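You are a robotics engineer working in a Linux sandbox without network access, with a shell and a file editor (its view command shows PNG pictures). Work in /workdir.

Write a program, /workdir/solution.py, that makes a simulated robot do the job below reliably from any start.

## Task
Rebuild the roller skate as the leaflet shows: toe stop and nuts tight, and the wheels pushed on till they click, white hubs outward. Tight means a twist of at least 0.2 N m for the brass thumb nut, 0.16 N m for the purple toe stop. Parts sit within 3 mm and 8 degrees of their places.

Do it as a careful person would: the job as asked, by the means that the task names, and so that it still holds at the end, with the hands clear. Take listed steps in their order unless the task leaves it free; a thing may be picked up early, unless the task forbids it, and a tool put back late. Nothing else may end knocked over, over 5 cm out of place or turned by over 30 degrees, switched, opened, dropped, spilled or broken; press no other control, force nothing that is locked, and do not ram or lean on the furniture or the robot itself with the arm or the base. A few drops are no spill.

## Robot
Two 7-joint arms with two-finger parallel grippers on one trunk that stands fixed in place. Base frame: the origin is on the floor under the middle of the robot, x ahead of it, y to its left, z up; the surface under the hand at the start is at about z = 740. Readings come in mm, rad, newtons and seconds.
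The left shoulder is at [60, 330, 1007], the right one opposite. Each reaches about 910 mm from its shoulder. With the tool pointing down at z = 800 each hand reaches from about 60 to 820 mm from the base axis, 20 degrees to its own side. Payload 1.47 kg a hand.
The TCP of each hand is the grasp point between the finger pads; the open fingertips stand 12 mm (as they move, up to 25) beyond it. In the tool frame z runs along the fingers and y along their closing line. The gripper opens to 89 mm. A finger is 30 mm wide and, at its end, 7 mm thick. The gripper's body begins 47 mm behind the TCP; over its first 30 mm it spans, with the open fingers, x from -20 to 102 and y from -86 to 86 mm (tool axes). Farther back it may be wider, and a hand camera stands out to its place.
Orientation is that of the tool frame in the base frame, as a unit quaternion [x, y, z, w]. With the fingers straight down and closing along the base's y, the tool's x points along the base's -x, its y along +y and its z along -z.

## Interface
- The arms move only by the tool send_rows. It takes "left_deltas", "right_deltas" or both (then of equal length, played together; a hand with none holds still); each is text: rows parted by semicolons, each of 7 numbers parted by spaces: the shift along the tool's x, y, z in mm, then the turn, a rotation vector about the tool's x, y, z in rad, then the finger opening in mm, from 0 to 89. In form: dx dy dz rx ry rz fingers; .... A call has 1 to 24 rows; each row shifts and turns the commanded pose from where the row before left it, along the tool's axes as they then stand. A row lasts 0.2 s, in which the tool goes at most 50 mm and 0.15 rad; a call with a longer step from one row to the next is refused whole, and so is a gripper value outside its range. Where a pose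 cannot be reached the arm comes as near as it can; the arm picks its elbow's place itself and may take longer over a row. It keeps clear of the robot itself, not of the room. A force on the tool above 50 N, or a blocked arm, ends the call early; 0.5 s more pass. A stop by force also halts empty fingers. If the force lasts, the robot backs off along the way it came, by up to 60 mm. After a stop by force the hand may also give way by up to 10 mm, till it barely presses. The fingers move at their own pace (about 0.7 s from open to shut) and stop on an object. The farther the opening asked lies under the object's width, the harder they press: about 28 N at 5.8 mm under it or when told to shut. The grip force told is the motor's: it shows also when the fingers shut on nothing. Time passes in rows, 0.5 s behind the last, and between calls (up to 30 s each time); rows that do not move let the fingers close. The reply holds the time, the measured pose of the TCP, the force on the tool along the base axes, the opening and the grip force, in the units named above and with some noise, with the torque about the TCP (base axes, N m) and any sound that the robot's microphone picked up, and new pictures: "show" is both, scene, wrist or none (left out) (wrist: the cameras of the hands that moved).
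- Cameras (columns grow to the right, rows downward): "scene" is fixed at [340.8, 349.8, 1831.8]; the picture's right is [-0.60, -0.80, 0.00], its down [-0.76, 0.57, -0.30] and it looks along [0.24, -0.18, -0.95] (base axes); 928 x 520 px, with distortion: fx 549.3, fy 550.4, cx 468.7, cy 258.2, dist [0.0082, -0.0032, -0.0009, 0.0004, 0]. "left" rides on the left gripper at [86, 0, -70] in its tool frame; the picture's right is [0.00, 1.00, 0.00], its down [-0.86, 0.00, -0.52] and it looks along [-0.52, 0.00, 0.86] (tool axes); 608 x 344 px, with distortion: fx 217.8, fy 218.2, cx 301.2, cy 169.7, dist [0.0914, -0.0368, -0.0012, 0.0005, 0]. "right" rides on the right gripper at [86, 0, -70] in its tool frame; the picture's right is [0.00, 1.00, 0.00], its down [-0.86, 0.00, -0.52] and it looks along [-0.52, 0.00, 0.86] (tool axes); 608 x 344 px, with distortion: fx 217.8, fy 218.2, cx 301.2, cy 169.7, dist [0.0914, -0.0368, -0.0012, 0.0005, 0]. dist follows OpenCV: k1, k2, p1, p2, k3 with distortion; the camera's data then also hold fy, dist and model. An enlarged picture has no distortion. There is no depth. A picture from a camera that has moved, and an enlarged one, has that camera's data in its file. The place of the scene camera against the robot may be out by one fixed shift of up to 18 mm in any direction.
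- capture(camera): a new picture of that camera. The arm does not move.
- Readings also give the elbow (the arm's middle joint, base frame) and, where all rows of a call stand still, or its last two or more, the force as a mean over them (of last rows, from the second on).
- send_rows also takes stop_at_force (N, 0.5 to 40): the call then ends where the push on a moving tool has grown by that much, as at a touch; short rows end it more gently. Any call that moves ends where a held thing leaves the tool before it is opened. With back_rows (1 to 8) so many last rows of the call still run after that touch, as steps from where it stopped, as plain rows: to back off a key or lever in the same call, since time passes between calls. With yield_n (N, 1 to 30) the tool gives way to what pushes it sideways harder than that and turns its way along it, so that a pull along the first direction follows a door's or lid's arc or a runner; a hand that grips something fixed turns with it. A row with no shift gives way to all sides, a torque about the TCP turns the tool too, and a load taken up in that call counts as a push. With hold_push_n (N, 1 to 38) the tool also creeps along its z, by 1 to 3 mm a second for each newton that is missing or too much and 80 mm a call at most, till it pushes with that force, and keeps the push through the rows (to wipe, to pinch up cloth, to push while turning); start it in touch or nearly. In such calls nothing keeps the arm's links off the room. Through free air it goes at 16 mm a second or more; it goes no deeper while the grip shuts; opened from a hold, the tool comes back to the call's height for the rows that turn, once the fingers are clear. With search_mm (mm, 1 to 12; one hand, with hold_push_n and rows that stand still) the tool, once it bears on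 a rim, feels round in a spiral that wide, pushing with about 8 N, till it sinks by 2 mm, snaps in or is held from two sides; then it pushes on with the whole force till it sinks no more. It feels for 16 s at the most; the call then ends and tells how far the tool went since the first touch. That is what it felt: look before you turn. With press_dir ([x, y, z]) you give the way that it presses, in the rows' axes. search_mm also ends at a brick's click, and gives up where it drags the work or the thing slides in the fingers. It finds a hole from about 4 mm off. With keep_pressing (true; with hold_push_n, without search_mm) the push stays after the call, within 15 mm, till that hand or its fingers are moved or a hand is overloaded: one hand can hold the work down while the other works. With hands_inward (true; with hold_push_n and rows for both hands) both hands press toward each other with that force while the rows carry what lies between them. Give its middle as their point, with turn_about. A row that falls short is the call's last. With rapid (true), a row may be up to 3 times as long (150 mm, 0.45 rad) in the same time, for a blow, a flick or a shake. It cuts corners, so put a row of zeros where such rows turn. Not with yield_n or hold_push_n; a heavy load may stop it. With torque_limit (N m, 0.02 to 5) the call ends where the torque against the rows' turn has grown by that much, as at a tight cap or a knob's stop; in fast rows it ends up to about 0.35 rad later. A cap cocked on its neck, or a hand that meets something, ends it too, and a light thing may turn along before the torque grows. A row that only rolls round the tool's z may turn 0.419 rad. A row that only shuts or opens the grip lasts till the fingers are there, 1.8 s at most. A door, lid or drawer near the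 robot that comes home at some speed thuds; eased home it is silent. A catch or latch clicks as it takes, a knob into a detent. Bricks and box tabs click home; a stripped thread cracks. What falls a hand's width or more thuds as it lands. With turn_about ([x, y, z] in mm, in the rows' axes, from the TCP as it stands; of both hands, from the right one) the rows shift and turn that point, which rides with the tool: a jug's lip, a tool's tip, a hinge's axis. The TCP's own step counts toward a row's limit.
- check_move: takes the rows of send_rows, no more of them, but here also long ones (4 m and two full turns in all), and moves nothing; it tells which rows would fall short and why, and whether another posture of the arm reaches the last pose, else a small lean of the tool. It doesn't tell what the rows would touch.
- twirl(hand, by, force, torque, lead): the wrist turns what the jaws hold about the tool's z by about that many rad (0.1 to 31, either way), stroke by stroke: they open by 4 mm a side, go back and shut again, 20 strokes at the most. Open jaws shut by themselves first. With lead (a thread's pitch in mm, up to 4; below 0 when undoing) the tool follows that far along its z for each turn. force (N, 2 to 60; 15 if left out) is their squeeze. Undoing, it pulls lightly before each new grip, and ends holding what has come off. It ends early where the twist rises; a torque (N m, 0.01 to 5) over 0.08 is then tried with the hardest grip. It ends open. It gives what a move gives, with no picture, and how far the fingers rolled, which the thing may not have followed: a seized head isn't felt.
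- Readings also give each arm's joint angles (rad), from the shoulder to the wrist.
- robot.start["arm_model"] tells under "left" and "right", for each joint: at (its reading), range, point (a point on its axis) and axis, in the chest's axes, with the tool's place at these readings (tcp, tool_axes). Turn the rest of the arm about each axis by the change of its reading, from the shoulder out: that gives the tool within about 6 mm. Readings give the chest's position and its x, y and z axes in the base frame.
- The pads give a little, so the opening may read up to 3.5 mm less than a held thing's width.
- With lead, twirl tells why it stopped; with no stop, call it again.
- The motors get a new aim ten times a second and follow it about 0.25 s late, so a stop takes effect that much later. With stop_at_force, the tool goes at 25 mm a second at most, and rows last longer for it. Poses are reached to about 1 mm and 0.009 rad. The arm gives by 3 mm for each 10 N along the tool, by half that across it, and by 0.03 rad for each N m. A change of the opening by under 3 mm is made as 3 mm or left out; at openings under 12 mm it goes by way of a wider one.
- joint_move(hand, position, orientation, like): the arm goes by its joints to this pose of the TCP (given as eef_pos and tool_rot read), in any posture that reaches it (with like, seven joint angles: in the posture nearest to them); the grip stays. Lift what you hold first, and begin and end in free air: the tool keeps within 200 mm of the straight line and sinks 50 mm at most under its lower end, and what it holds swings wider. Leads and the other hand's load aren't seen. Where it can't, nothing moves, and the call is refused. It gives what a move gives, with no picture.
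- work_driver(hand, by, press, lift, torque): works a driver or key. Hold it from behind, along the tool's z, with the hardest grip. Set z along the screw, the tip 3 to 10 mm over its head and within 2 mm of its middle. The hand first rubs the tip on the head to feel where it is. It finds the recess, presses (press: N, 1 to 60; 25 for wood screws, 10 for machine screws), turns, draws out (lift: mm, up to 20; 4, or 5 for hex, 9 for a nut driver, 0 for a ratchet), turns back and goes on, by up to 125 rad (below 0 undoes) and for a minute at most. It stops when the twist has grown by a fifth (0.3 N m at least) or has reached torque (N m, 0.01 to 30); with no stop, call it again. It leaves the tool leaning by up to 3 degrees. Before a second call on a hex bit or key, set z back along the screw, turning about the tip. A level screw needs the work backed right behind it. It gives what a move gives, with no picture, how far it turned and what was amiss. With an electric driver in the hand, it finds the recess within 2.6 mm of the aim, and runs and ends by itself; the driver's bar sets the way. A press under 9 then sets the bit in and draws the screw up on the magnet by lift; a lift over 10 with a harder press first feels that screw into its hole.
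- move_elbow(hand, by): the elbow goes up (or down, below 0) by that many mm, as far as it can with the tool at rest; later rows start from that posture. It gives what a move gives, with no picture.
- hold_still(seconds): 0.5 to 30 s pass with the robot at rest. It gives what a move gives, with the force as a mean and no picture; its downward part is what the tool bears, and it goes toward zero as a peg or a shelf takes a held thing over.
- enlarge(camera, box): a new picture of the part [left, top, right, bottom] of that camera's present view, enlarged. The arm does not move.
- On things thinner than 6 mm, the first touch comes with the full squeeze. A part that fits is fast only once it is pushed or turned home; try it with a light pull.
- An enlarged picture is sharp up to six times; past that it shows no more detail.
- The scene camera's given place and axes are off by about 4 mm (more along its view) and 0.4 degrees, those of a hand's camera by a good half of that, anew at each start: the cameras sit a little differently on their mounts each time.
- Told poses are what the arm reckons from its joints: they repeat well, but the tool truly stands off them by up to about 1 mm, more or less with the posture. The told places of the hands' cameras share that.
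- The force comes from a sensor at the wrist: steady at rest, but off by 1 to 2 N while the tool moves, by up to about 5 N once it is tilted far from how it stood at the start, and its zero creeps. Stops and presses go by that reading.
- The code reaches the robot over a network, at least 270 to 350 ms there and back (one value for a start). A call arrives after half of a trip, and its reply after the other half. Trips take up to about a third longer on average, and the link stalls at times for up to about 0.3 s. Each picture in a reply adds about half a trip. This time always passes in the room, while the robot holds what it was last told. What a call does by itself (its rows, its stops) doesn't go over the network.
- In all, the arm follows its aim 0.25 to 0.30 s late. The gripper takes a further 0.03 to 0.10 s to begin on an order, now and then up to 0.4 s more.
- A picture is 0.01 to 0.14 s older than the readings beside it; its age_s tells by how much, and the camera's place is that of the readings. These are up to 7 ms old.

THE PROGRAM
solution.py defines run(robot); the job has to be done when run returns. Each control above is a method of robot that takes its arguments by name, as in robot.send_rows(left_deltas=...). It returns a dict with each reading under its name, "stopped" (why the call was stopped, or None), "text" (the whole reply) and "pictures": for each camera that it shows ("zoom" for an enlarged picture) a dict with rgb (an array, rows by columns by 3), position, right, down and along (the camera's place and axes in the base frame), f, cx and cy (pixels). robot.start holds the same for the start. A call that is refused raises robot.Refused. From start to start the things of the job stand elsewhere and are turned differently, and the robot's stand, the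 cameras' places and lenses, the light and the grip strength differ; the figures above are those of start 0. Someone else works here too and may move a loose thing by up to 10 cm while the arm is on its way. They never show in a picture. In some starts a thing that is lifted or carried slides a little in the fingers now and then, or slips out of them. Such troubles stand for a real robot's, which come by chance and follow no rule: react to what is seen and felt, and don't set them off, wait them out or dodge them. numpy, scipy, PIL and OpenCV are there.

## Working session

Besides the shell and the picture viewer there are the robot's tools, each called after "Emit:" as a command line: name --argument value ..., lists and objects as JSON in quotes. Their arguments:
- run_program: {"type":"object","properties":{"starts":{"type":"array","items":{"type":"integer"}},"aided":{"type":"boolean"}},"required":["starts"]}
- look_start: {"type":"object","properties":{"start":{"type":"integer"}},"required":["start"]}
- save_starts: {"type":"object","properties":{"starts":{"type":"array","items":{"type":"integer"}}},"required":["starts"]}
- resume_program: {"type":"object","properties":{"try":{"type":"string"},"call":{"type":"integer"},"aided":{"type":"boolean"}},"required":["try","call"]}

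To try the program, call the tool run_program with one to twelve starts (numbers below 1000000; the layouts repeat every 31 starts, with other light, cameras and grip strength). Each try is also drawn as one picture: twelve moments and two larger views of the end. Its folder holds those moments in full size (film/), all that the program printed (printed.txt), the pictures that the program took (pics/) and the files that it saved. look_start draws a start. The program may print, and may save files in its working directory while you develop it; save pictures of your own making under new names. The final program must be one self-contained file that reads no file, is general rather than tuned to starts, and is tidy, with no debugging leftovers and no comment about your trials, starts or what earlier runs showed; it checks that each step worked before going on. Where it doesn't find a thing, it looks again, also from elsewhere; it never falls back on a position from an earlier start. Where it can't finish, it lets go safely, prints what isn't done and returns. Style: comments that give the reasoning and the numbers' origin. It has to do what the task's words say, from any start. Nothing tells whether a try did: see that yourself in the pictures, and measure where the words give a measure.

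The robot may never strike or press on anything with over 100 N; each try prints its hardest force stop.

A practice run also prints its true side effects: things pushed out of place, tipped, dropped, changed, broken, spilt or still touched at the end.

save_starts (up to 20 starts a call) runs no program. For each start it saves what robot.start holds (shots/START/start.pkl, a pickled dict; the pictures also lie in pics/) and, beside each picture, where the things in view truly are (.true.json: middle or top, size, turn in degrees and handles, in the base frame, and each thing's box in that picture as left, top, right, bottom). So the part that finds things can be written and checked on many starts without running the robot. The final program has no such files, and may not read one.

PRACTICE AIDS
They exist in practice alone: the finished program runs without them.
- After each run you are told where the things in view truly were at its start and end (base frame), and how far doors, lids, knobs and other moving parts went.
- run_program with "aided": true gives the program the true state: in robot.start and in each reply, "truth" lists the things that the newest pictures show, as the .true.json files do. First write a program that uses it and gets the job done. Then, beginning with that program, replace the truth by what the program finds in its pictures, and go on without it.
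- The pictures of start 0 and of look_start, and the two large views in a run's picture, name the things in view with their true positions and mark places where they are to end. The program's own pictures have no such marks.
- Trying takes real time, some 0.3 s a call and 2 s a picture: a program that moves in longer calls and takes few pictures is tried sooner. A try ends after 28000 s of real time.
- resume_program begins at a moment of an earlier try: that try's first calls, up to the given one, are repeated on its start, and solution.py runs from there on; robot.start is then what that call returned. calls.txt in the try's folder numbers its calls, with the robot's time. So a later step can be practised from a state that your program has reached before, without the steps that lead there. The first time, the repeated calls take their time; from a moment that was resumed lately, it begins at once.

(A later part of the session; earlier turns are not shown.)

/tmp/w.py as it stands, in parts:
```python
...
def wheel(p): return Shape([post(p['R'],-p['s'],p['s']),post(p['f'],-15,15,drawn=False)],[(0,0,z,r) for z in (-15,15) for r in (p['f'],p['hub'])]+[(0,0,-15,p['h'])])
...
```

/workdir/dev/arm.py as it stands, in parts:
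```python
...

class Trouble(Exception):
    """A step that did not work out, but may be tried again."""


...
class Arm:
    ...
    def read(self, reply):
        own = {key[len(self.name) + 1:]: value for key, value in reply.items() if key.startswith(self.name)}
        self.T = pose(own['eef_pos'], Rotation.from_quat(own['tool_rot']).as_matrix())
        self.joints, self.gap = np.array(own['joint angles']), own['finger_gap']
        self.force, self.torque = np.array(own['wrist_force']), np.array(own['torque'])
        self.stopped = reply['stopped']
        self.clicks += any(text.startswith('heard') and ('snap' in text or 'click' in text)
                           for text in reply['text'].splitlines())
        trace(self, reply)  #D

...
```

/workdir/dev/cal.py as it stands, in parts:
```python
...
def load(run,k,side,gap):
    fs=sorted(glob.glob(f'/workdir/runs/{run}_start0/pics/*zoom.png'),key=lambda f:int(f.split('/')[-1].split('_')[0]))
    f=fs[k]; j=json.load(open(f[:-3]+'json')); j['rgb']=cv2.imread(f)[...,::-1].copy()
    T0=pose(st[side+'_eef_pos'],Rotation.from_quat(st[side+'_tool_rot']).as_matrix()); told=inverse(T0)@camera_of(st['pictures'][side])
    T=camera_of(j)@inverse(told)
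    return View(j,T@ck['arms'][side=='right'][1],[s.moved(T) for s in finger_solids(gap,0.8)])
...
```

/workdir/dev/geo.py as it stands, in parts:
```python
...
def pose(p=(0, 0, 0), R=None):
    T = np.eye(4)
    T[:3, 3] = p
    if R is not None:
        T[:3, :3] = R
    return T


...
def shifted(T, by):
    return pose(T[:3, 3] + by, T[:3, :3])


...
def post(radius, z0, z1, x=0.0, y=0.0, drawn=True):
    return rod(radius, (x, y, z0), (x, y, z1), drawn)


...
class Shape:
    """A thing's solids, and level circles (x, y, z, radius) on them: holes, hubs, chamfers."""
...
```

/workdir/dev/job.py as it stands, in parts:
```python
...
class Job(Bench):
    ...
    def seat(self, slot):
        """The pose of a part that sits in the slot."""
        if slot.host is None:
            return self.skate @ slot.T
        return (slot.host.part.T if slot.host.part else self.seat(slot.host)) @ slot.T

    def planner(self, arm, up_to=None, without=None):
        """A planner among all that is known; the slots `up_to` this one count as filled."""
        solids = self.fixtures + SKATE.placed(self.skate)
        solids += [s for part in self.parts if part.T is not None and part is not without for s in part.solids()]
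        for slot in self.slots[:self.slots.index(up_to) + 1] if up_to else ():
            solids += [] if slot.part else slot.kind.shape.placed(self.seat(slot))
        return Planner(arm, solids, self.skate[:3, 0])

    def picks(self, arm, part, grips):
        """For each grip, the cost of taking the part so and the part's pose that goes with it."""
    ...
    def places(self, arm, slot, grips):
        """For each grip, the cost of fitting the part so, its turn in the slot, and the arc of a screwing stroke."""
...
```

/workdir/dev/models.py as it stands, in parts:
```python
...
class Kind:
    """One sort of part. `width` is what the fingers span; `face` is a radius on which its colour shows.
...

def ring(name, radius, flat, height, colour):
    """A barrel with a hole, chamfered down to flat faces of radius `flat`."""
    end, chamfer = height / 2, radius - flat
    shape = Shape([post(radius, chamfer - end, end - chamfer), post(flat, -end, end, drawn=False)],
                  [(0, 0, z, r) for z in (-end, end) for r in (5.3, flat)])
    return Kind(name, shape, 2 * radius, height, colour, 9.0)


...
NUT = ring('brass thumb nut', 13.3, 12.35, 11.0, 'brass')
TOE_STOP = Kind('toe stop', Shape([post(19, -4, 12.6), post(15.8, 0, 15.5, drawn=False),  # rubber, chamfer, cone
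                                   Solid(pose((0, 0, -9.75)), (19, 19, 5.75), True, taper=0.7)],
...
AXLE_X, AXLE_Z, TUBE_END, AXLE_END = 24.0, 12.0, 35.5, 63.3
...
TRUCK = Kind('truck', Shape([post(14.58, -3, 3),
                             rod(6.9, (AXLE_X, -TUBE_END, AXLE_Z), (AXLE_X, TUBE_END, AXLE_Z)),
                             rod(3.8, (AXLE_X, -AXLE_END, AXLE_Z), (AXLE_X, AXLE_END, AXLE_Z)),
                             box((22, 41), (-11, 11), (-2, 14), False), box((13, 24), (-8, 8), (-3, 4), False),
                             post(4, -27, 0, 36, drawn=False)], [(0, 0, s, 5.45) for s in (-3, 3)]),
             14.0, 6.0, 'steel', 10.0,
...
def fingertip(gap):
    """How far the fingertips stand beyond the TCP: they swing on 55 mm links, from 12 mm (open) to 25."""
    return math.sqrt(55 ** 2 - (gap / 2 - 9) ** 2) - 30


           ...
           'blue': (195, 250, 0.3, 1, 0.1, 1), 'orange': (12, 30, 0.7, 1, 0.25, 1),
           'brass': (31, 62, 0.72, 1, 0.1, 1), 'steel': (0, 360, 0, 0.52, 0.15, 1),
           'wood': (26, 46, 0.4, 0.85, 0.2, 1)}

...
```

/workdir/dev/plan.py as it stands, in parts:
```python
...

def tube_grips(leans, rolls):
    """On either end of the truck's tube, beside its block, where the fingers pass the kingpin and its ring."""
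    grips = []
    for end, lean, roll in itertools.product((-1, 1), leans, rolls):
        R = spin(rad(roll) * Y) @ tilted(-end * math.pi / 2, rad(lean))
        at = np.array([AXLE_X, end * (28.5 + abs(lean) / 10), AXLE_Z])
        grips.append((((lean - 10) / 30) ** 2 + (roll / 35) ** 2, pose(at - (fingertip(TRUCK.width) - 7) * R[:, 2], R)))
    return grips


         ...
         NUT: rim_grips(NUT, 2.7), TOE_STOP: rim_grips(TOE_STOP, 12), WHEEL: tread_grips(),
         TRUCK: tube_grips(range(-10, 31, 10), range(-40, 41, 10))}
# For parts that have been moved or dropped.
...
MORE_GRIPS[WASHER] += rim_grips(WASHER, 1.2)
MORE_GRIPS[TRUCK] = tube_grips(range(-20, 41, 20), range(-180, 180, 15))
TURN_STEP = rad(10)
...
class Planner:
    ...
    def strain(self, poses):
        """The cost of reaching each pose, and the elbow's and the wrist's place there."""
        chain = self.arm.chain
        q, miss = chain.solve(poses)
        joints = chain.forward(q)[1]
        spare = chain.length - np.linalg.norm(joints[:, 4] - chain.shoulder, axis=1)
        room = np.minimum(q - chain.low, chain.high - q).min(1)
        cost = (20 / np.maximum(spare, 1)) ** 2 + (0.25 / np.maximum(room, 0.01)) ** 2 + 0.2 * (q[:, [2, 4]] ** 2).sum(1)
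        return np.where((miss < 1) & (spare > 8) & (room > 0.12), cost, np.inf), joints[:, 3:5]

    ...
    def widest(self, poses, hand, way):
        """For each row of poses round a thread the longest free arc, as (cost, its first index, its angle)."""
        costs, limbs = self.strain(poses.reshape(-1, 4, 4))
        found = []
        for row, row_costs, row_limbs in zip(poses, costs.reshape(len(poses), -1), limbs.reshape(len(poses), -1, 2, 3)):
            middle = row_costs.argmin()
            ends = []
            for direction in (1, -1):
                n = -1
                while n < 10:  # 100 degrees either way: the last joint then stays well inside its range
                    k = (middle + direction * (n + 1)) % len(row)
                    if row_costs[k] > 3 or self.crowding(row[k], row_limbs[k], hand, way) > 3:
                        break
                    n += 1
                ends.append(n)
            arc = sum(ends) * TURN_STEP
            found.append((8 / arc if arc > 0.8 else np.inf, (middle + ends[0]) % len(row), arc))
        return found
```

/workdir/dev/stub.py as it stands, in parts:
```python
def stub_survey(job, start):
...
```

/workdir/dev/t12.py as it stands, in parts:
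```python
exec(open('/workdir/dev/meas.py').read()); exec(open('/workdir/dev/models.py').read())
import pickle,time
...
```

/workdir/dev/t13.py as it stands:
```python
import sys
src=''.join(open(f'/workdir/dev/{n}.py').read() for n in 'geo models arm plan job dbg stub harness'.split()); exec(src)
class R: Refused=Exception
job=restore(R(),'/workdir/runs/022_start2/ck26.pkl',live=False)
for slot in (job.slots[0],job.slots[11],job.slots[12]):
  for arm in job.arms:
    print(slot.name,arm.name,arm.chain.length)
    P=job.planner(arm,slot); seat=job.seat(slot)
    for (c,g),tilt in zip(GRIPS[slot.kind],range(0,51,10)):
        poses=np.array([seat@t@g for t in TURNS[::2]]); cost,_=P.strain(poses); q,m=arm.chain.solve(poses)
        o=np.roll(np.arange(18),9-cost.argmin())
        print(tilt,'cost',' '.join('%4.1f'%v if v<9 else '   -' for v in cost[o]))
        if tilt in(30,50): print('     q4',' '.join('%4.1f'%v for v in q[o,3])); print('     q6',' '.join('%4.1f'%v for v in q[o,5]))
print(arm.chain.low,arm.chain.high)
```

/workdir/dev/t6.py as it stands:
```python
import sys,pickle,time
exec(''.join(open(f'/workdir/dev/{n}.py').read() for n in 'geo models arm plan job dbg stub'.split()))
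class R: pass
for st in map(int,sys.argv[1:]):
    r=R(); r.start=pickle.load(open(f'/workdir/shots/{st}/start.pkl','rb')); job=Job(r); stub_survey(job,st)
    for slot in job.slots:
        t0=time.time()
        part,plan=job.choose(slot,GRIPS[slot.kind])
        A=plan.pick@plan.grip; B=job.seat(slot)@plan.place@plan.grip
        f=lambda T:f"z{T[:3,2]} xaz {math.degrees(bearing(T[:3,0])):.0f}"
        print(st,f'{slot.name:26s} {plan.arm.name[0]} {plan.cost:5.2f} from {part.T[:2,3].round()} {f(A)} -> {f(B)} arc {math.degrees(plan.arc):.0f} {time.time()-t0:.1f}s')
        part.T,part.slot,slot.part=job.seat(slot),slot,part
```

```bash
cd /workdir/dev; grep -h "out of reach" ../runs/02*/printed.txt | cut -c1-330 | head -20; grep -n "stroke" ../runs/022_start2/printed.txt | cut -c1-200 | head -24; python3 t13.py
```

```text
96.8 l move<stroke<screw p[607.7 119.4 960. ] F[ 7.3 -5.7 -0.6] M[-0.14 -0.08  0.17] g37.2 q-0.0 1.2 0.4 0.4 -2.7 -1.5 1.6 left hand out of reach, approached as far as the arm can: row 1 (row 1: the arm is stretched; short by 1.0 mm and 0.122 rad)
103.0 l move<stroke<screw p[605.9 102.  961.6] F[-0.3  0.1  0. ] M[-0.01 -0.02 -0.03] g49.2 q0.6 1.2 0.3 0.4 -1.0 2.2 2.2 left hand out of reach, approached as far as the arm can: row 13 (row 13: the arm is stretched; short by 2.0 mm and 0.192 rad)
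111.6 l move<stroke<screw p[607.8 118.6 960.8] F[12.5 -5.6  2.1] M[-0.12  0.1   0.2 ] g38.0 q-0.1 1.2 0.5 0.5 -2.7 -1.5 1.6 left hand out of reach, approached as far as the arm can: row 2 (row 2: the arm is stretched; short by 1.0 mm and 0.052 rad)
117.6 l move<stroke<screw p[605.1 102.6 960.2] F[-0.5  0.3 -0.2] M[-0.01 -0.04 -0.05] g48.4 q0.6 1.1 0.4 0.5 -1.0 2.2 2.2 left hand out of reach, approached as far as the arm can: row 13 (row 13: the arm is stretched; short by 2.0 mm and 0.175 rad)
126.6 l move<stroke<screw p[607.8 118.  959.7] F[15.  -5.4  1.5] M[-0.03  0.09  0.2 ] g37.6 q-0.1 1.2 0.5 0.4 -2.7 -1.5 1.6 left hand out of reach, approached as far as the arm can: row 3 (row 3: the arm is stretched; short by 1.0 mm and 0.122 rad)
133.0 l move<stroke<screw p[604.7 102.8 960.7] F[-0.6  0.1 -0.1] M[-0.01 -0.05 -0.07] g49.2 q0.6 1.1 0.4 0.5 -1.0 2.2 2.2 left hand out of reach, approached as far as the arm can: row 13 (row 13: the arm is stretched; short by 2.0 mm and 0.175 rad)
141.7 l move<stroke<screw p[607.2 117.3 959.4] F[16.1 -5.2  2.1] M[-0.26  0.12  0.2 ] g37.2 q-0.0 1.2 0.5 0.5 -2.7 -1.5 1.6 left hand out of reach, approached as far as the arm can: row 3 (row 3: the arm is stretched; short by 1.0 mm and 0.122 rad)
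147.9 l move<stroke<screw p[604.8 102.9 958.9] F[-0.6  0.1  0.1] M[-0.01 -0.06 -0.07] g49.2 q0.6 1.2 0.5 0.4 -1.1 2.2 2.2 left hand out of reach, approached as far as the arm can: row 13 (row 13: the arm is stretched; short by 1.0 mm and 0.157 rad)
156.5 l move<stroke<screw p[607.4 117.7 958.2] F[15.6 -7.1  0.9] M[-0.23 -0.09  0.19] g38.0 q-0.1 1.2 0.5 0.5 -2.7 -1.5 1.6 left hand out of reach, approached as far as the arm can: row 3 (row 3: the arm is stretched; short by 1.0 mm and 0.122 rad)
163.4 l move<stroke<screw p[602.5 101.7 958.9] F[-0.7  0.   0.2] M[-0.03 -0.08 -0.08] g48.4 q0.6 1.2 0.3 0.3 -1.0 2.2 2.2 left hand out of reach, approached as far as the arm can: row 13 (row 13: the arm is stretched; short by 3.0 mm and 0.157 rad)
172.4 l move<stroke<screw p[607.3 117.8 958.3] F[23.9 -4.3  1.2] M[-0.31 -0.13  0.32] g37.6 q-0.0 1.2 0.3 0.4 -2.6 -1.5 1.5 left hand out of reach, approached as far as the arm can: row 3 (row 3: the arm is stretched; short by 3.0 mm and 0.122 rad)
176.2 l move<stroke<screw p[604.8 117.4 957.7] F[-0.8 -0.4 -0.4] M[-0.02 -0.09  0.12] g49.2 q0.1 1.5 0.1 -0.1 -2.4 -1.6 1.7 left hand out of reach, approached as far as the arm can: row 1 (row 1: joint 4, 6 at its end (1 is at the shoulder); short by 5.0 mm and 0.105 rad)
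179.5 l move<stroke<screw p[607.2 117.7 958.1] F[14.7 -1.7  1.6] M[-0.08  0.04  0.19] g37.6 q0.0 1.2 0.1 0.5 -2.4 -1.5 1.5 left hand out of reach, approached as far as the arm can: row 2 (row 2: the arm is stretched; short by 1.0 mm and 0.122 rad)
180.6 l move<stroke<screw p[607.2 117.7 958.1] F[14.1 -1.6  1.7] M[-0.09  0.01  0.18] g37.6 q0.0 1.2 0.1 0.5 -2.4 -1.5 1.5 left hand out of reach, approached as far as the arm can: row 1 (row 1: the arm is stretched; short by 1.0 mm and 0.122 rad)
187.9 l move<stroke<screw p[603.4 102.5 958.1] F[-0.4 -0.2 -0.1] M[ 0.03 -0.03 -0.04] g49.2 q0.9 1.3 -1.3 0.4 0.4 2.1 1.9 left hand out of reach, approached as far as the arm can: row 13 (row 13: the arm is stretched; short by 2.0 mm and 0.14 rad)
499.8 r move<slide_on<attempt p[ 648.7   72.5 1004.6] F[ 0.4  0.2 -0.5] M[-0.05  0.07  0.01] g14.0 q0.5 1.0 0.3 0.4 -0.3 1.6 -0.9 right hand out of reach, approached as far as the arm can: row 3 (row 3: the arm is stretched; short by 7.0 mm and 0.017 rad)
518.2 r move<slide_on<attempt p[ 647.    60.3 1007.4] F[ 0.7  0.2 -0.4] M[-0.05  0.12  0.01] g13.6 q0.6 1.0 -0.2 0.4 0.2 1.6 -1.0 right hand out of reach, approached as far as the arm can: row 1 (row 1: the arm is stretched; short by 8.0 mm and 0.017 rad)
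548.2 r move<slide_on<attempt p[645.6  57.1 999.9] F[ 0.6  0.4 -0.2] M[-0.08  0.12  0.  ] g13.6 q0.7 0.9 -0.2 0.6 0.2 1.5 -1.0 right hand out of reach, approached as far as the arm can: row 7 (row 7: the arm is stretched; short by 5.0 mm and 0.035 rad)
549.7 r move<carry<lay_down p[ 644.1   56.7 1009.6] F[ 0.6  0.2 -0.4] M[-0.07  0.11  0.  ] g13.6 q0.6 1.0 -0.2 0.4 0.2 1.6 -1.0 right hand out of reach, approached as far as the arm can: row 2 (row 2: the arm is stretched; short by 8.0 mm and 0.0 rad)
550.8 r move<carry<lay_down p[ 643.6   56.7 1009.6] F[ 0.7  0.2 -0.3] M[-0.06  0.13  0.01] g13.6 q0.6 1.0 -0.2 0.4 0.2 1.6 -1.0 right hand out of reach, approached as far as the arm can: row 1 (row 1: the arm is stretched; short by 15.0 mm and 0.122 rad)
41:95.7 l move<stroke<screw p[607.7 119.4 960. ] F[ 6.2 -5.5 -1.3] M[-0.14 -0.03  0.2 ] g37.2 q-0.0 1.2 0.4 0.4 -2.7 -1.5 1.6
42:96.8 l move<stroke<screw p[607.7 119.4 960. ] F[ 7.3 -5.7 -0.6] M[-0.14 -0.08  0.17] g37.2 q-0.0 1.2 0.4 0.4 -2.7 -1.5 1.6 left hand out of reach, approached as far as the arm can: row 1 (row 1: th
43:  stroke 0  0.27 7.3 False 175 [ 0.11 -0.52  5.2 ] F [ 7.3 -5.7 -0.6] twist 0.093 37.2
45:103.0 l move<stroke<screw p[605.9 102.  961.6] F[-0.3  0.1  0. ] M[-0.01 -0.02 -0.03] g49.2 q0.6 1.2 0.3 0.4 -1.0 2.2 2.2 left hand out of reach, approached as far as the arm can: row 13 (row 13: t
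47:110.1 l move<stroke<screw p[606.2 118.3 961.2] F[ 6.3 -1.9  2.1] M[-0.04  0.03  0.08] g38.0 q-0.3 0.9 0.6 1.1 -2.7 -1.1 1.6
48:111.6 l move<stroke<screw p[607.8 118.6 960.8] F[12.5 -5.6  2.1] M[-0.12  0.1   0.2 ] g38.0 q-0.1 1.2 0.5 0.5 -2.7 -1.5 1.6 left hand out of reach, approached as far as the arm can: row 2 (row 2: t
49:  stroke 1  0.27 6.43 False 175 [ 0.48 -0.61  5.85] F [12.5 -5.6  2.1] twist 0.116 38.0
51:117.6 l move<stroke<screw p[605.1 102.6 960.2] F[-0.5  0.3 -0.2] M[-0.01 -0.04 -0.05] g48.4 q0.6 1.1 0.4 0.5 -1.0 2.2 2.2 left hand out of reach, approached as far as the arm can: row 13 (row 13: t
53:125.0 l move<stroke<screw p[606.1 117.8 960. ] F[ 7.2 -2.6  2. ] M[0.06 0.04 0.11] g37.6 q-0.3 0.9 0.6 1.1 -2.7 -1.1 1.6
54:126.6 l move<stroke<screw p[607.8 118.  959.7] F[15.  -5.4  1.5] M[-0.03  0.09  0.2 ] g37.6 q-0.1 1.2 0.5 0.4 -2.7 -1.5 1.6 left hand out of reach, approached as far as the arm can: row 3 (row 3: t
55:  stroke 2  0.27 5.55 False 175 [ 0.02 -0.69  4.7 ] F [15.  -5.4  1.5] twist 0.125 37.6
57:133.0 l move<stroke<screw p[604.7 102.8 960.7] F[-0.6  0.1 -0.1] M[-0.01 -0.05 -0.07] g49.2 q0.6 1.1 0.4 0.5 -1.0 2.2 2.2 left hand out of reach, approached as far as the arm can: row 13 (row 13: t
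59:140.2 l move<stroke<screw p[606.1 117.1 959.6] F[ 9.8 -4.2  3.2] M[-0.16  0.14  0.18] g37.2 q-0.3 0.9 0.6 1.1 -2.7 -1.1 1.6
60:141.7 l move<stroke<screw p[607.2 117.3 959.4] F[16.1 -5.2  2.1] M[-0.26  0.12  0.2 ] g37.2 q-0.0 1.2 0.5 0.5 -2.7 -1.5 1.6 left hand out of reach, approached as far as the arm can: row 3 (row 3: t
61:  stroke 3  0.27 4.68 False 175 [-0.81 -0.27  4.41] F [16.1 -5.2  2.1] twist 0.151 37.2
63:147.9 l move<stroke<screw p[604.8 102.9 958.9] F[-0.6  0.1  0.1] M[-0.01 -0.06 -0.07] g49.2 q0.6 1.2 0.5 0.4 -1.1 2.2 2.2 left hand out of reach, approached as far as the arm can: row 13 (row 13: t
65:154.8 l move<stroke<screw p[606.  117.2 958.3] F[13.3 -6.5 -0.2] M[-0.35 -0.11  0.19] g38.0 q-0.3 0.9 0.6 1.1 -2.6 -1.1 1.5
66:156.5 l move<stroke<screw p[607.4 117.7 958.2] F[15.6 -7.1  0.9] M[-0.23 -0.09  0.19] g38.0 q-0.1 1.2 0.5 0.5 -2.7 -1.5 1.6 left hand out of reach, approached as far as the arm can: row 3 (row 3: t
67:  stroke 4  0.27 3.8 False 175 [-0.51 -0.5   3.26] F [15.6 -7.1  0.9] twist 0.136 38.0
69:163.4 l move<stroke<screw p[602.5 101.7 958.9] F[-0.7  0.   0.2] M[-0.03 -0.08 -0.08] g48.4 q0.6 1.2 0.3 0.3 -1.0 2.2 2.2 left hand out of reach, approached as far as the arm can: row 13 (row 13: t
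71:170.7 l move<stroke<screw p[605.7 117.5 958.7] F[13.2 -2.9  2.6] M[-0.08  0.09  0.22] g37.2 q-0.3 0.9 0.6 1.2 -2.7 -1.0 1.6
72:172.4 l move<stroke<screw p[607.3 117.8 958.3] F[23.9 -4.3  1.2] M[-0.31 -0.13  0.32] g37.6 q-0.0 1.2 0.3 0.4 -2.6 -1.5 1.5 left hand out of reach, approached as far as the arm can: row 3 (row 3: t
73:  stroke 5  0.27 2.93 False 176 [-0.27 -0.48  3.31] F [23.9 -4.3  1.2] twist 0.213 37.6
75:176.2 l move<stroke<screw p[604.8 117.4 957.7] F[-0.8 -0.4 -0.4] M[-0.02 -0.09  0.12] g49.2 q0.1 1.5 0.1 -0.1 -2.4 -1.6 1.7 left hand out of reach, approached as far as the arm can: row 1 (row 1: j
toe stop left 648.8667282056322
0 cost  0.1  0.1  0.1  0.1  0.1  0.1  0.1  0.1  0.1  0.1  0.1  0.1  0.2  1.2    -  0.7  0.2  0.1
10 cost    -  0.9  0.3  0.1  0.1  0.1  0.1  0.1  0.1  0.1  0.1  0.1  0.1  0.1  0.1  0.2  0.3  1.6
20 cost    -  1.8  0.5  0.2  0.1  0.1  0.1  0.1  0.1  0.1  0.1  0.1  0.1  0.1  0.1  0.2  0.6  2.7
30 cost    -    -    -  0.4  0.2  0.1  0.1  0.1  0.1  0.1  0.1  0.1  0.1  0.1  0.2  0.6    -    -
     q4  0.1  0.1  0.6  1.1  1.4  1.6  1.8  2.0  2.1  2.1  2.1  2.0  1.8  1.6  1.3  1.0  0.4  0.1
     q6  2.3  2.3  2.0  1.7  1.4  1.1  0.9  0.6  0.4  0.4  0.5  0.7  0.9  1.2  1.5  1.7  2.1  2.3
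40 cost    -    -    -  2.0  0.2  0.2  0.2  0.2  0.2  0.1  0.2  0.2  0.2  0.2  0.3    -    -    -
50 cost    -    -    -    -  0.3  0.2  0.3  0.4  0.6  0.1  0.5  0.4  0.3  0.2  0.4    -    -    -
     q4  0.1  0.1  0.1  0.4  1.3  1.7  1.9  2.1  2.2  2.4  2.2  2.1  1.9  1.6  1.1  0.2  0.1  0.1
     q6  2.5  2.5  2.4  2.1  1.6  1.2  0.9  0.6  0.2 -0.3  0.3  0.7  1.0  1.3  1.7  2.2  2.4  2.5
toe stop right 648.7848603452726
0 cost    -    -    -    -    -    -    -    -    -    -    -    -    -    -    -    -    -    -
10 cost    -    -    -    -    -    -  1.9  0.7  0.5  0.4  0.5  0.8  2.4    -    -    -    -    -
20 cost    -    -    -    -    -  4.4  0.3  0.2  0.1  0.1  0.1  0.2  0.4    -    -    -    -    -
30 cost    -    -    -    -    -  1.7  0.2  0.1  0.1  0.1  0.1  0.1  0.2  3.9    -    -    -    -
     q4  0.4  0.4  0.4  0.3  0.3  0.8  1.3  1.5  1.6  1.7  1.6  1.5  1.2  0.8  0.3  0.3  0.4  0.4
     q6  2.0  2.0  1.9  1.9  1.7  1.4  1.0  0.8  0.6  0.5  0.6  0.8  1.1  1.4  1.8  1.9  1.9  2.0
40 cost    -    -    -    -    -  1.1  0.2  0.1  0.1  0.1  0.1  0.1  0.2  2.4    -    -    -    -
50 cost    -    -    -    -    -  0.9  0.2  0.3  0.2  0.1  0.2  0.2  0.2  2.0    -    -    -    -
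     q4  0.5  0.5  0.3  0.2  0.1  0.9  1.5  1.7  1.9  2.0  1.9  1.7  1.4  0.8  0.1  0.2  0.4  0.5
     q6  2.3  2.2  2.2  2.1  1.9  1.4  0.9  0.5  0.0 -0.1  0.0  0.5  0.9  1.4  1.9  2.1  2.1  2.2
rear brass thumb nut left 648.8667282056322
0 cost    -    -    -    -    -    -    -    -    -    -    -    -    -    -    -    -    -    -
10 cost    -    -    -    -    -    -    -    -    -    -    -    -    -    -    -    -    -    -
20 cost    -    -    -    -    -    -    -  1.1  0.4  0.3  0.3  0.8    -    -    -    -    -    -
30 cost    -    -    -    -    -    -  2.0  0.2  0.1  0.1  0.1  0.2  0.8    -    -    -    -    -
     q4  0.4  0.4  0.4  0.3  0.3  0.3  0.8  1.2  1.4  1.4  1.4  1.3  0.9  0.2  0.3  0.3  0.4  0.4
     q6  2.0  2.0  1.9  1.9  1.8  1.6  1.3  0.9  0.7  0.6  0.7  0.9  1.2  1.7  1.7  1.9  1.9  1.9
40 cost    -    -    -    -    -    -  0.5  0.2  0.1  0.1  0.1  0.1  0.3    -    -    -    -    -
50 cost    -    -    -    -    -    -  0.4  0.2  0.2  0.1  0.1  0.2  0.3    -    -    -    -    -
     q4  0.5  0.5  0.4  0.2  0.1  0.1  1.1  1.5  1.7  1.8  1.8  1.6  1.3  0.4  0.0  0.2  0.3  0.4
     q6  2.2  2.2  2.1  2.1  1.9  1.7  1.0  0.6  0.2 -0.0  0.1  0.5  0.9  1.5  1.9  2.0  2.1  2.2
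rear brass thumb nut right 648.7848603452726
0 cost    -    -    -    -    -    -    -    -    -    -    -    -    -    -    -    -    -    -
10 cost    -    -    -    -    -    -    -    -    -    -    -    -    -    -    -    -    -    -
20 cost    -    -    -    -    -    -    -    -    -    -    -    -    -    -    -    -    -    -
30 cost    -    -    -    -    -    -    -    -    -    -    -    -    -    -    -    -    -    -
     q4  0.4  0.4  0.4  0.7  0.3  0.3  0.3  0.3  0.2  0.1  0.3  0.4  0.1  0.1  0.3  0.3  0.3  0.3
     q6  1.7  1.9  1.9  1.7  1.8  1.8  1.6  1.5  1.4  1.3  1.1  1.0  1.3  1.4  1.5  1.6  1.7  1.8
40 cost    -    -    -    -    -    -    -  5.2  0.5  0.4  1.9    -    -    -    -    -    -    -
50 cost    -    -    -    -    -    -    -  0.4  0.2  0.1  0.3    -    -    -    -    -    -    -
     q4  0.5  0.4  0.3  0.2  0.1  0.1  0.3  1.1  1.3  1.3  1.1  0.5  0.1  0.1  0.2  0.3  0.4  0.5
     q6  2.1  1.9  2.0  1.9  1.7  1.5  1.2  0.6  0.2  0.2  0.5  1.0  1.4  1.7  1.9  2.0  1.9  2.1
front brass thumb nut left 648.8667282056322
0 cost  0.6  0.5  0.4  0.4  0.4  1.1    -  1.2  0.4  0.4  0.4  0.5  0.6  0.7  0.7  0.8  0.7  0.7
10 cost    -    -    -  3.0  0.7  0.3  0.2  0.1  0.1  0.1  0.1  0.1  0.2  0.3  0.7  2.9    -    -
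20 cost    -    -    -    -  1.9  0.3  0.1  0.1  0.1  0.1  0.1  0.1  0.1  0.3  1.7    -    -    -
30 cost    -    -    -    -    -  0.2  0.1  0.1  0.1  0.1  0.1  0.1  0.1  0.2    -    -    -    -
     q4  0.0  0.0  0.0  0.1  0.7  1.2  1.5  1.7  1.8  1.9  1.8  1.7  1.5  1.2  0.7  0.1  0.0  0.0
     q6  2.3  2.2  2.2  2.1  1.7  1.3  1.0  0.8  0.6  0.5  0.6  0.8  1.0  1.3  1.7  2.1  2.2  2.2
40 cost    -    -    -    -    -  0.3  0.2  0.2  0.1  0.1  0.1  0.2  0.2  0.2    -    -    -    -
50 cost    -    -    -    -    -  0.3  0.2  0.3  0.4  0.1  0.4  0.3  0.2  0.3    -    -    -    -
     q4  0.0  0.0  0.0  0.0  0.2  1.2  1.6  1.9  2.0  2.2  2.0  1.9  1.6  1.2  0.3  0.0  0.0  0.0
     q6  2.5  2.4  2.3  2.2  1.9  1.3  1.0  0.6  0.2 -0.1  0.2  0.6  1.0  1.3  1.9  2.2  2.3  2.4
front brass thumb nut right 648.7848603452726
0 cost    -    -    -    -    -    -    -    -    -    -    -    -    -    -    -    -    -    -
10 cost    -    -    -    -    -    -    -    -    -    -    -    -    -    -    -    -    -    -
20 cost    -    -    -    -    -    -    -    -  1.4  1.1  2.7    -    -    -    -    -    -    -
30 cost    -    -    -    -    -    -    -  0.3  0.2  0.1  0.2  0.7    -    -    -    -    -    -
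     q4  0.4  0.4  0.4  0.3  0.3  0.3  0.7  1.1  1.3  1.3  1.2  1.0  0.3  0.3  0.3  0.3  0.4  0.4
     q6  2.0  1.9  1.9  1.8  1.7  1.6  1.2  0.9  0.7  0.7  0.8  1.0  1.5  1.6  1.8  1.9  1.8  1.9
40 cost    -    -    -    -    -    -  0.7  0.2  0.1  0.1  0.1  0.2    -    -    -    -    -    -
50 cost    -    -    -    -    -    -  0.4  0.2  0.1  0.1  0.2  0.2  1.6    -    -    -    -    -
     q4  0.5  0.4  0.3  0.2  0.1  0.2  1.1  1.5  1.7  1.7  1.6  1.4  0.9  0.1  0.1  0.2  0.4  0.5
     q6  2.2  2.1  2.1  2.0  1.8  1.6  0.9  0.5  0.1  0.0  0.2  0.7  1.2  1.7  1.9  2.1  2.1  2.2
[-3.05 -2.02 -3.05 -0.05 -3.05 -1.66 -3.05] [3.05 2.06 3.05 3.16 3.05 3.11 3.05]
```

```bash
cd /workdir/dev; mkdir -p bak1; cp *.py bak1/; python3 - <<'E'
import re
def sub(f,a,b,n=1):
    s=open(f).read(); assert s.count(a)>=1,(f,a); open(f,'w').write(s.replace(a,b) if n==0 else s.replace(a,b,n))
# models
s=open('models.py').read()
a=s.index("def ring(name"); b=s.index("TOE_STOP = Kind")
s=s[:a]+'''def ring(name, radius, chamfer, height, colour):
    end, flat = height / 2, radius - chamfer
    shape = Shape([post(radius, chamfer - end, end - chamfer), post(flat, -end, end, drawn=False)],
                  [(0, 0, z, r) for z in (-end, end) for r in ((5.3, flat) if chamfer else (5.3,))])
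    return Kind(name, shape, 2 * radius, height, colour, 9.0)


# Round parts have their origin in the middle and z along the hole: up on the skate, or outward for a wheel.
WASHER = ring('steel washer', 13.4, 0.7, 5.0, 'steel')
ORANGE = ring('orange cushion', 11.95, 0, 12.0, 'warm')
BLUE = ring('blue cushion', 12.05, 0, 11.0, 'blue')
NUT = ring('brass thumb nut', 13.3, 0.95, 11.0, 'warm')
'''+s[b:]
s=s.replace("""           'brass': (31, 62, 0.72, 1, 0.1, 1), 'steel': (0, 360, 0, 0.52, 0.15, 1),
           'wood': (26, 46, 0.4, 0.85, 0.2, 1)}""","""           'wood': (26, 46, 0.4, 0.85, 0.2, 1), 'steel': (0, 360, 0, 0.55, 0.1, 1),
           'warm': (5, 70, 0.25, 1, 0.1, 1)}  # orange and brass as they look in any light; their sizes differ""")
open('models.py','w').write(s)
# arm
sub('arm.py',"        self.stopped = reply['stopped']\n","        self.stopped = reply['stopped'] or (OUT_OF_REACH if OUT_OF_REACH in reply['text'] else None)\n")
sub('arm.py',"class Trouble(Exception):","OUT_OF_REACH = 'out of reach'  # the reply's words for a row that fell short\n\n\nclass Trouble(Exception):")
# plan
sub('plan.py','''def tube_grips(leans, rolls):
    """On either end of the truck's tube, beside its block, where the fingers pass the kingpin and its ring."""''','''def tube_grips(leans, rolls, depth):
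    """On either end of the truck's tube, where the fingers pass its block and ring, their tips `depth` past the axle."""''')
sub('plan.py','''        at = np.array([AXLE_X, end * (28.5 + abs(lean) / 10), AXLE_Z])
        grips.append((((lean - 10) / 30) ** 2 + (roll / 35) ** 2, pose(at - (fingertip(TRUCK.width) - 7) * R[:, 2], R)))''','''        at = np.array([AXLE_X, end * (26.2 + depth / 3 + min(abs(lean), 20) * depth / 72), AXLE_Z])
        cost = ((lean - 10) / 30) ** 2 + (roll / 35) ** 2
        grips.append((cost, pose(at - (fingertip(TRUCK.width) - depth) * R[:, 2], R)))''')
sub('plan.py',"         TRUCK: tube_grips(range(-10, 31, 10), range(-40, 41, 10))}","         TRUCK: tube_grips(range(-10, 31, 10), range(-40, 41, 10), 16)}")
sub('plan.py',"MORE_GRIPS[TRUCK] = tube_grips(range(-20, 41, 20), range(-180, 180, 15))","MORE_GRIPS[TRUCK] = [(cost + 12 / depth, grip) for depth in (7, 14)\n                     for cost, grip in tube_grips(range(-20, 41, 20), range(-180, 180, 15), depth)]")
sub('plan.py','''        cost = (20 / np.maximum(spare, 1)) ** 2 + (0.25 / np.maximum(room, 0.01)) ** 2 + 0.2 * (q[:, [2, 4]] ** 2).sum(1)
        return np.where((miss < 1) & (spare > 8) & (room > 0.12), cost, np.inf), joints[:, 3:5]''','''        # The robot stalls when less than about 10 mm of stretch are left, and may flip a wrist that is straight.
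        cost = (30 / np.maximum(spare, 1)) ** 2 + (0.25 / np.maximum(room, 0.01)) ** 2
        cost += 0.04 / (q[:, 5] ** 2 + 0.03) + 0.2 * (q[:, [2, 4]] ** 2).sum(1)
        return np.where((miss < 1) & (spare > 15) & (room > 0.12), cost, np.inf), joints[:, 3:5]''')
sub('plan.py',"if row_costs[k] > 3 or self.crowding","if row_costs[k] > 1.2 or self.crowding")
sub('plan.py','''            arc = sum(ends) * TURN_STEP
            found.append((8 / arc if arc > 0.8 else np.inf, (middle + ends[0]) % len(row), arc))''','''            arc, within = sum(ends) * TURN_STEP, (middle + np.arange(-ends[1], ends[0] + 1)) % len(row)
            found.append((6 / arc + 4 * row_costs[within].mean(), within[-1], arc) if arc > 0.8 else (np.inf, 0, 0.0))''')
E
python3 t6.py 0 19
```

```text
0 toe stop                   l  4.44 from [528. -20.] z[ 0.26  0.22 -0.94] xaz 40 -> z[ 0.32  0.12 -0.94] xaz 20 arc 180 0.4s
0 lower rear steel washer    l  2.04 from [684. 506.] z[ 0.33 -0.37 -0.87] xaz -48 -> z[ 0.47 -0.17 -0.87] xaz -20 arc 0 1.2s
0 lower front steel washer   r  2.43 from [752. -40.] z[ 0.5   0.   -0.87] xaz 1 -> z[ 0.38  0.32 -0.87] xaz 40 arc 0 0.9s
0 rear orange cushion        l  1.93 from [688. 396.] z[ 0.33 -0.37 -0.87] xaz -48 -> z[ 0.47 -0.17 -0.87] xaz -20 arc 0 0.6s
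0 front orange cushion       r  2.35 from [753. -95.] z[ 0.32  0.39 -0.87] xaz 51 -> z[ 0.38  0.32 -0.87] xaz 40 arc 0 0.3s
0 rear truck                 l   inf from [ 637. -219.] z[ 0.63 -0.17 -0.75] xaz 84 -> z[ 0.63 -0.17 -0.75] xaz 84 arc 0 0.5s
0 front truck                l  3.15 from [567. 515.] z[-0.18  0.34 -0.93] xaz 88 -> z[ 0.16 -0.34 -0.93] xaz -94 arc 0 0.3s
0 rear blue cushion          l  2.19 from [686. 451.] z[ 0.34 -0.54 -0.77] xaz -58 -> z[ 0.63  0.11 -0.77] xaz 10 arc 0 0.6s
0 front blue cushion         r  2.22 from [ 753. -150.] z[ 0.32  0.56 -0.77] xaz 61 -> z[ 0.63  0.11 -0.77] xaz 10 arc 0 0.3s
0 upper rear steel washer    l  2.33 from [690. 341.] z[ 0.27 -0.42 -0.87] xaz -58 -> z[ 0.47 -0.17 -0.87] xaz -20 arc 0 0.6s
0 upper front steel washer   r  1.90 from [ 753. -205.] z[ 0.5  -0.41 -0.77] xaz -39 -> z[ 0.63  0.11 -0.77] xaz 10 arc 0 0.3s
0 rear brass thumb nut       l  5.74 from [682. 564.] z[ 0.51 -0.4  -0.77] xaz -38 -> z[ 0.49  0.41 -0.77] xaz 40 arc 110 0.4s
0 front brass thumb nut      r  6.54 from [ 754. -263.] z[ 0.42 -0.49 -0.77] xaz -49 -> z[ 0.11  0.63 -0.77] xaz 80 arc 90 0.2s
0 rear left wheel            l  3.30 from [583. 402.] z[ 0.18 -0.22 -0.96] xaz -90 -> z[ 0.49 -0.22 -0.84] xaz -97 arc 0 1.1s
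0 rear right wheel           r  4.19 from [647. -38.] z[-0.    0.42 -0.91] xaz 91 -> z[ 0.78  0.42 -0.45] xaz 112 arc 0 0.9s
0 front right wheel          r  3.29 from [ 648. -106.] z[ 0.17  0.23 -0.96] xaz 93 -> z[ 0.49  0.22 -0.84] xaz 97 arc 0 0.6s
0 front left wheel           l  3.30 from [585. 334.] z[ 0.18 -0.22 -0.96] xaz -90 -> z[ 0.33 -0.22 -0.92] xaz -95 arc 0 0.3s
19 toe stop                   r  5.59 from [ 380. -400.] z[ 0.    0.34 -0.94] xaz 90 -> z[-0.29  0.19 -0.94] xaz 147 arc 150 0.4s
19 lower rear steel washer    r  1.97 from [ 778. -153.] z[ 0.48 -0.13 -0.87] xaz -15 -> z[ 0.06 -0.5  -0.87] xaz -83 arc 0 2.0s
19 lower front steel washer   r  1.95 from [ 661. -269.] z[ 0.14 -0.31 -0.94] xaz -65 -> z[-0.02 -0.34 -0.94] xaz -93 arc 0 1.6s
19 rear orange cushion        r  1.99 from [ 700. -231.] z[ 0.24 -0.24 -0.94] xaz -45 -> z[ 0.04 -0.34 -0.94] xaz -83 arc 0 1.0s
19 front orange cushion       r  2.36 from [ 376. -562.] z[-0.05 -0.5  -0.87] xaz -96 -> z[-0.03 -0.5  -0.87] xaz -93 arc 0 0.6s
19 rear truck                 r  2.48 from [705. -61.] z[ 0.24  0.   -0.97] xaz 46 -> z[ 0.24  0.01 -0.97] xaz 49 arc 0 0.7s
19 front truck                r  3.31 from [ 217. -623.] z[-0.3  -0.24 -0.93] xaz -112 -> z[ 0.35  0.14 -0.93] xaz 51 arc 0 0.4s
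19 rear blue cushion          r  2.22 from [ 739. -192.] z[ 0.45 -0.46 -0.77] xaz -45 -> z[ 0.39 -0.51 -0.77] xaz -53 arc 0 1.0s
19 front blue cushion         r  2.24 from [ 352. -612.] z[ 0.48  0.12 -0.87] xaz 14 -> z[ 0.3  -0.4  -0.87] xaz -53 arc 0 0.7s
19 upper rear steel washer    r  2.03 from [ 328. -662.] z[ 0.62  0.16 -0.77] xaz 14 -> z[ 0.29 -0.57 -0.77] xaz -63 arc 0 1.3s
19 upper front steel washer   r  2.11 from [ 400. -513.] z[-0.05 -0.5  -0.87] xaz -96 -> z[ 0.23 -0.45 -0.87] xaz -63 arc 0 0.6s
19 rear brass thumb nut       r  4.45 from [ 303. -714.] z[ 0.34  0.03 -0.94] xaz 4 -> z[ 0.3   0.16 -0.94] xaz 27 arc 190 0.7s
19 front brass thumb nut      r  5.74 from [ 819. -113.] z[ 0.62 -0.17 -0.77] xaz -15 -> z[ 0.64  0.08 -0.77] xaz 7 arc 160 0.3s
19 rear left wheel            r  4.33 from [ 585. -197.] z[ 0. -0. -1.] xaz -135 -> z[ 0.25 -0.23 -0.94] xaz -133 arc 0 1.5s
19 rear right wheel           r  4.10 from [ 277. -526.] z[ 0.18  0.38 -0.91] xaz 64 -> z[ 0.86 -0.23 -0.45] xaz 69 arc 0 1.2s
19 front right wheel          r  4.48 from [ 633. -149.] z[ 0. -0. -1.] xaz -135 -> z[ 0.25 -0.23 -0.94] xaz 47 arc 0 0.8s
19 front left wheel           r  4.95 from [ 306. -465.] z[-0.16  0.08 -0.98] xaz 64 -> z[ 0.25 -0.23 -0.94] xaz -133 arc 0 0.4s
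```

```bash
cd /workdir/dev; cat > t19.py <<'E'
import sys,pickle,time
exec(''.join(open(f'/workdir/dev/{n}.py').read() for n in 'geo models arm plan job dbg stub'.split()))
class R: pass
r=R(); r.start=pickle.load(open(f'/workdir/shots/0/start.pkl','rb')); job=Job(r); stub_survey(job,0)
for slot in job.slots[:5]:
    part=[p for p in job.parts if p.kind is slot.kind and not p.slot][0]
    part.T,part.slot,slot.part=job.seat(slot),slot,part
depth=float(sys.argv[1]); leans=range(-20,41,10); rolls=range(-50,51,10)
grips=tube_grips(leans,rolls,depth)
def show(name,c):
    c=np.array(c).reshape(2,len(leans),len(rolls)); print(name)
    for i,l in enumerate(leans): print('%4d'%l,' | '.join(' '.join('%4.1f'%v if v<99 else '   -' for v in c[e,i]) for e in (0,1)))
arm=job.arms[1]
for s in job.slots[5:7]: show(s.name,[c[0] for c in job.places(arm,s,grips)])
for s in job.slots[6:7]: show(s.name+' strain',job.planner(arm,s).strain(np.array([job.seat(s)@g for _,g in grips]))[0])
for s in job.slots[6:7]: show(s.name+' strain up',job.planner(arm,s).strain(np.array([shifted(job.seat(s),48*Z)@g for _,g in grips]))[0])
p=[p for p in job.parts if p.kind is TRUCK and p.T[1,3]<0][0]
show('pick',[c[0] for c in job.picks(arm,p,[(0,g) for _,g in grips])])
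E
python3 t19.py 16
```

```text
rear truck
 -20    -    -    -    -    -    -    -    -    -    -    - |    -    -    -    -    -    -    -    -    -    -    -
 -10    -    -    -    -    -    -    -    -    -    -    - |    -    -    -    -    -    -    -    -    -    -    -
   0    -    -    -    -    -    -    -    -    -    -    - |    -    -    -    -    -    -    -    -    -    -    -
  10    -    -    -    -    -    -    -    -    -    -    - |    -    -    -    -    -    -    -    -    -    -    -
  20    -    -    -    -    -    -    -    -    -    -    - |    -    -    -    -    -    -    -    -    -    -    -
  30    -    -    -    -    -    -    -    -    -    -    - |    -    -    -    -    -    -    -    -    -    -    -
  40    -    -    -    -    -    -    -    -    -    -    - |    -    -    -    -    -    -    -    -    -    -    -
front truck
 -20    -    -    -    -    -    -    -    -    -    -    - |    -    -    -    -    -    -    -    -    -    -    -
 -10    -    -    -    -    -    -    -    -    -    -    - |    -    -    -    -    -    -    -    -    -    -    -
   0    -    -    -    -    -    -    -    -    -    -    - |    -    -    -    -    -    -    -    -    -    -    -
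  10    -    -    -    -    -    -    -    -    -    -    - |    -    -    -    -    -    -  2.3    -    -    -    -
  20    -    -    -    -    -    -    -    -    -    -    - |    -    -    -    -    -  3.6  1.3    -    -    -    -
  30    -    -    -    -    -    -    -    -    -    -    - |    -    -    -    -    -  1.9    -    -    -    -    -
  40    -    -    -    -    -    -    -    -    -    -    - |    -    -    -    -  4.5  1.7  3.2    -    -    -    -
front truck strain
 -20    -    -    -    -    -    -  1.2  0.4  0.4  0.8  1.5 |    -    -    -    -    -    -    -    -  1.4  0.5  0.4
 -10    -    -    -    -    -    -    -  0.8  0.4  0.6  1.4 |    -    -    -    -    -    -    -  1.6  0.4  0.3  0.4
   0    -    -    -    -    -    -    -    -  0.7  0.7  2.5 |    -    -    -    -    -    -  3.9  0.4  0.3  0.3  0.5
  10    -    -    -    -    -    -    -    -    -  1.2  3.0 |    -    -    -    -    -    -  0.6  0.2  0.2  0.5  1.5
  20    -    -    -    -    -    -    -    -    -    -  3.8 |    -    -    -    -    -  1.1  0.3  0.2  0.4  1.2  0.8
  30    -    -    -    -    -    -    -    -    -    -    - |    -    -    -    -  3.0  0.5  0.3  0.3  0.6  1.3  0.4
  40    -    -    -    -    -    -    -    -    -    -    - |    -    -    -    -  0.7  0.4  0.3  0.4  0.9  1.2  0.5
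front truck strain up
 -20    -    -    -    -    -    -  3.8  0.5  0.4  0.6  1.5 |    -    -    -    -    -    -    -    -  4.0  0.6  0.4
 -10    -    -    -    -    -    -    -  1.5  0.5  0.5  1.1 |    -    -    -    -    -    -    -    -  0.6  0.3  0.4
   0    -    -    -    -    -    -    -    -  1.2  0.7  1.5 |    -    -    -    -    -    -    -  0.7  0.3  0.3  0.4
  10    -    -    -    -    -    -    -    -    -  1.7  1.8 |    -    -    -    -    -    -  1.3  0.3  0.2  0.3  0.9
  20    -    -    -    -    -    -    -    -    -    -    - |    -    -    -    -    -  3.8  0.4  0.2  0.3  0.7  1.3
  30    -    -    -    -    -    -    -    -    -    -    - |    -    -    -    -    -  0.7  0.3  0.2  0.4  1.3  0.7
  40    -    -    -    -    -    -    -    -    -    -    - |    -    -    -    -  1.2  0.4  0.3  0.3  0.6  1.6  0.7
pick
 -20    -  4.8  1.5  1.1  1.4  1.9    -    -    -    -    - |    -  3.6  2.1  1.4  1.4  1.8  2.7    -    -    -    -
 -10    -  2.0  2.1  1.0  1.2  1.7    -    -    -    -    - |    -  1.7  2.0  1.2  1.3  1.7    -    -    -    -    -
   0  2.9  2.2  2.7  1.3  1.5  2.0    -    -    -    -    - |  2.9  2.3  2.7  1.2  1.5  2.0    -    -    -    -    -
  10  1.0  0.9  1.9  1.0  1.3  2.2  3.7    -    -    -    - |    -  1.8  1.5  0.9  1.3  2.4    -    -    -    -    -
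  20  1.2  1.2  2.1  1.0  1.6  2.0  2.4    -    -    -    - |    -  3.1  1.3  0.9  1.6  2.6    -    -    -    -    -
  30    -    -  1.9    -    -  1.7  2.2    -    -    -    - |    -    -  1.7    -    -    -    -    -    -    -    -
  40    -    -    -    -  1.7  1.8  2.2    -    -    -    - |    -    -    -    -  2.7    -    -    -    -    -    -
```

```bash
cd /workdir/dev; sed -i 's/^arm=job.arms\[1\]/k=int(sys.argv[2]); arm=job.arms[k]/; s/job.slots\[6:7\]/job.slots[5+k:6+k]/g; s/p.T\[1,3\]<0\]/(p.T[1,3]<0)==k]/' t19.py; python3 t19.py 16 0
```

```text
rear truck
 -20    -    -    -    -    -    -    -    -    -    -    - |    -    -    -    -    -    -    -    -    -    -    -
 -10    -    -    -    -    -    -    -    -    -    -    - |    -    -    -    -    -    -    -    -    -    -    -
   0    -    -    -    -    -    -    -    -    -    -    - |    -    -    -    -    -    -    -    -    -    -    -
  10    -    -    -    -    -    -    -    -    -    -    - |    -    -    -    -    -    -    -    -    -    -    -
  20    -    -    -    -    -    -    -    -    -    -    - |    -    -    -    -    -    -    -    -    -    -    -
  30    -    -    -    -    -    -    -    -    -    -    - |    -    -    -    -    -    -    -    -    -    -    -
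  40    -    -    -    -    -    -    -    -    -    -    - |    -    -    -    -    -    -    -    -    -    -    -
front truck
 -20    -    -    -    -    -  2.4    -    -    -    -    - |    -    -    -    -    -  1.7    -    -    -    -    -
 -10    -    -    -    -    -  1.8    -    -    -    -    - |    -    -    -    -    -  1.7    -    -    -    -    -
   0    -    -    -    -    -  1.6  1.3    -    -    -    - |    -    -    -    -    -  2.0  1.4    -    -    -    -
  10    -    -    -    -  2.7  1.7  1.5    -    -    -    - |    -    -    -    -    -    -  1.8    -    -    -    -
  20    -    -    -    -  2.2  1.6  1.1    -    -    -    - |    -    -    -    -    -    -  1.7    -    -    -    -
  30    -    -    -    -    -  1.5    -    -    -    -    - |    -    -    -    -    -    -    -    -    -    -    -
  40    -    -    -    -  3.8  1.6  3.2    -    -    -    - |    -    -    -    -    -    -    -    -    -    -    -
rear truck strain
 -20  1.2  0.7  0.3  0.7    -    -    -    -    -    -    - |  0.5  0.4  0.6    -    -    -    -    -    -    -    -
 -10  1.4  0.5  0.4  1.1    -    -    -    -    -    -    - |  0.8  0.4  0.4  1.7    -    -    -    -    -    -    -
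   0  1.2  0.4  0.4  3.2    -    -    -    -    -    -    - |  1.5  0.4  0.3  0.8    -    -    -    -    -    -    -
  10  0.8  0.5  0.8    -    -    -    -    -    -    -    - |  1.2  0.6  0.3  0.5    -    -    -    -    -    -    -
  20  1.0  0.8    -    -    -    -    -    -    -    -    - |  1.2  0.7  0.3  0.4    -    -    -    -    -    -    -
  30  1.4  3.3    -    -    -    -    -    -    -    -    - |  1.6  0.7  0.4  0.4  2.7    -    -    -    -    -    -
  40    -    -    -    -    -    -    -    -    -    -    - |  1.4  0.6  0.4  0.5  2.3    -    -    -    -    -    -
rear truck strain up
 -20  1.4  0.5  0.4  1.3    -    -    -    -    -    -    - |  0.4  0.4  0.9    -    -    -    -    -    -    -    -
 -10  1.2  0.4  0.4  3.1    -    -    -    -    -    -    - |  0.5  0.3  0.5    -    -    -    -    -    -    -    -
   0  0.8  0.4  0.6    -    -    -    -    -    -    -    - |  1.0  0.3  0.3  1.7    -    -    -    -    -    -    -
  10  0.7  0.5  1.6    -    -    -    -    -    -    -    - |  1.4  0.4  0.3  0.9    -    -    -    -    -    -    -
  20  0.8  1.0    -    -    -    -    -    -    -    -    - |  1.5  0.5  0.3  0.6    -    -    -    -    -    -    -
  30  1.4    -    -    -    -    -    -    -    -    -    - |  1.4  0.5  0.3  0.6    -    -    -    -    -    -    -
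  40    -    -    -    -    -    -    -    -    -    -    - |  1.0  0.5  0.4  0.7    -    -    -    -    -    -    -
pick
 -20    -  3.8  1.3  1.1  1.4  1.7  2.2    -    -    -    - |    -  3.5  1.5  2.0  1.6  1.8  2.1  2.6    -    -    -
 -10    -  2.4  2.1  1.0  1.2  1.6  2.0    -    -    -    - |    -  1.7  1.7  1.5  1.3  1.6  2.0  3.1    -    -    -
   0  2.9  2.3  2.5  1.5  1.5  1.9  2.3  3.5    -    -    - |    -  2.5  2.8  1.4  1.5  1.9  2.4    -    -    -    -
  10  1.0  0.9  1.4  1.5  1.4  2.2  2.4  2.4    -    -    - |    -  2.8  1.7  0.9  1.3  2.2  2.8    -    -    -    -
  20  1.2  1.1  1.5  1.5  1.7  2.0  1.9  2.2    -    -    - |    -    -  2.7  1.0  1.6  2.0    -    -    -    -    -
  30    -    -    -    -    -  1.7  1.9  2.2  3.3    -    - |    -    -  3.7    -    -  1.8    -    -    -    -    -
  40    -    -    -    -  2.6  2.4  2.4  2.5  3.1  5.6    - |    -    -    -    -  1.7  2.3    -    -    -    -    -
```

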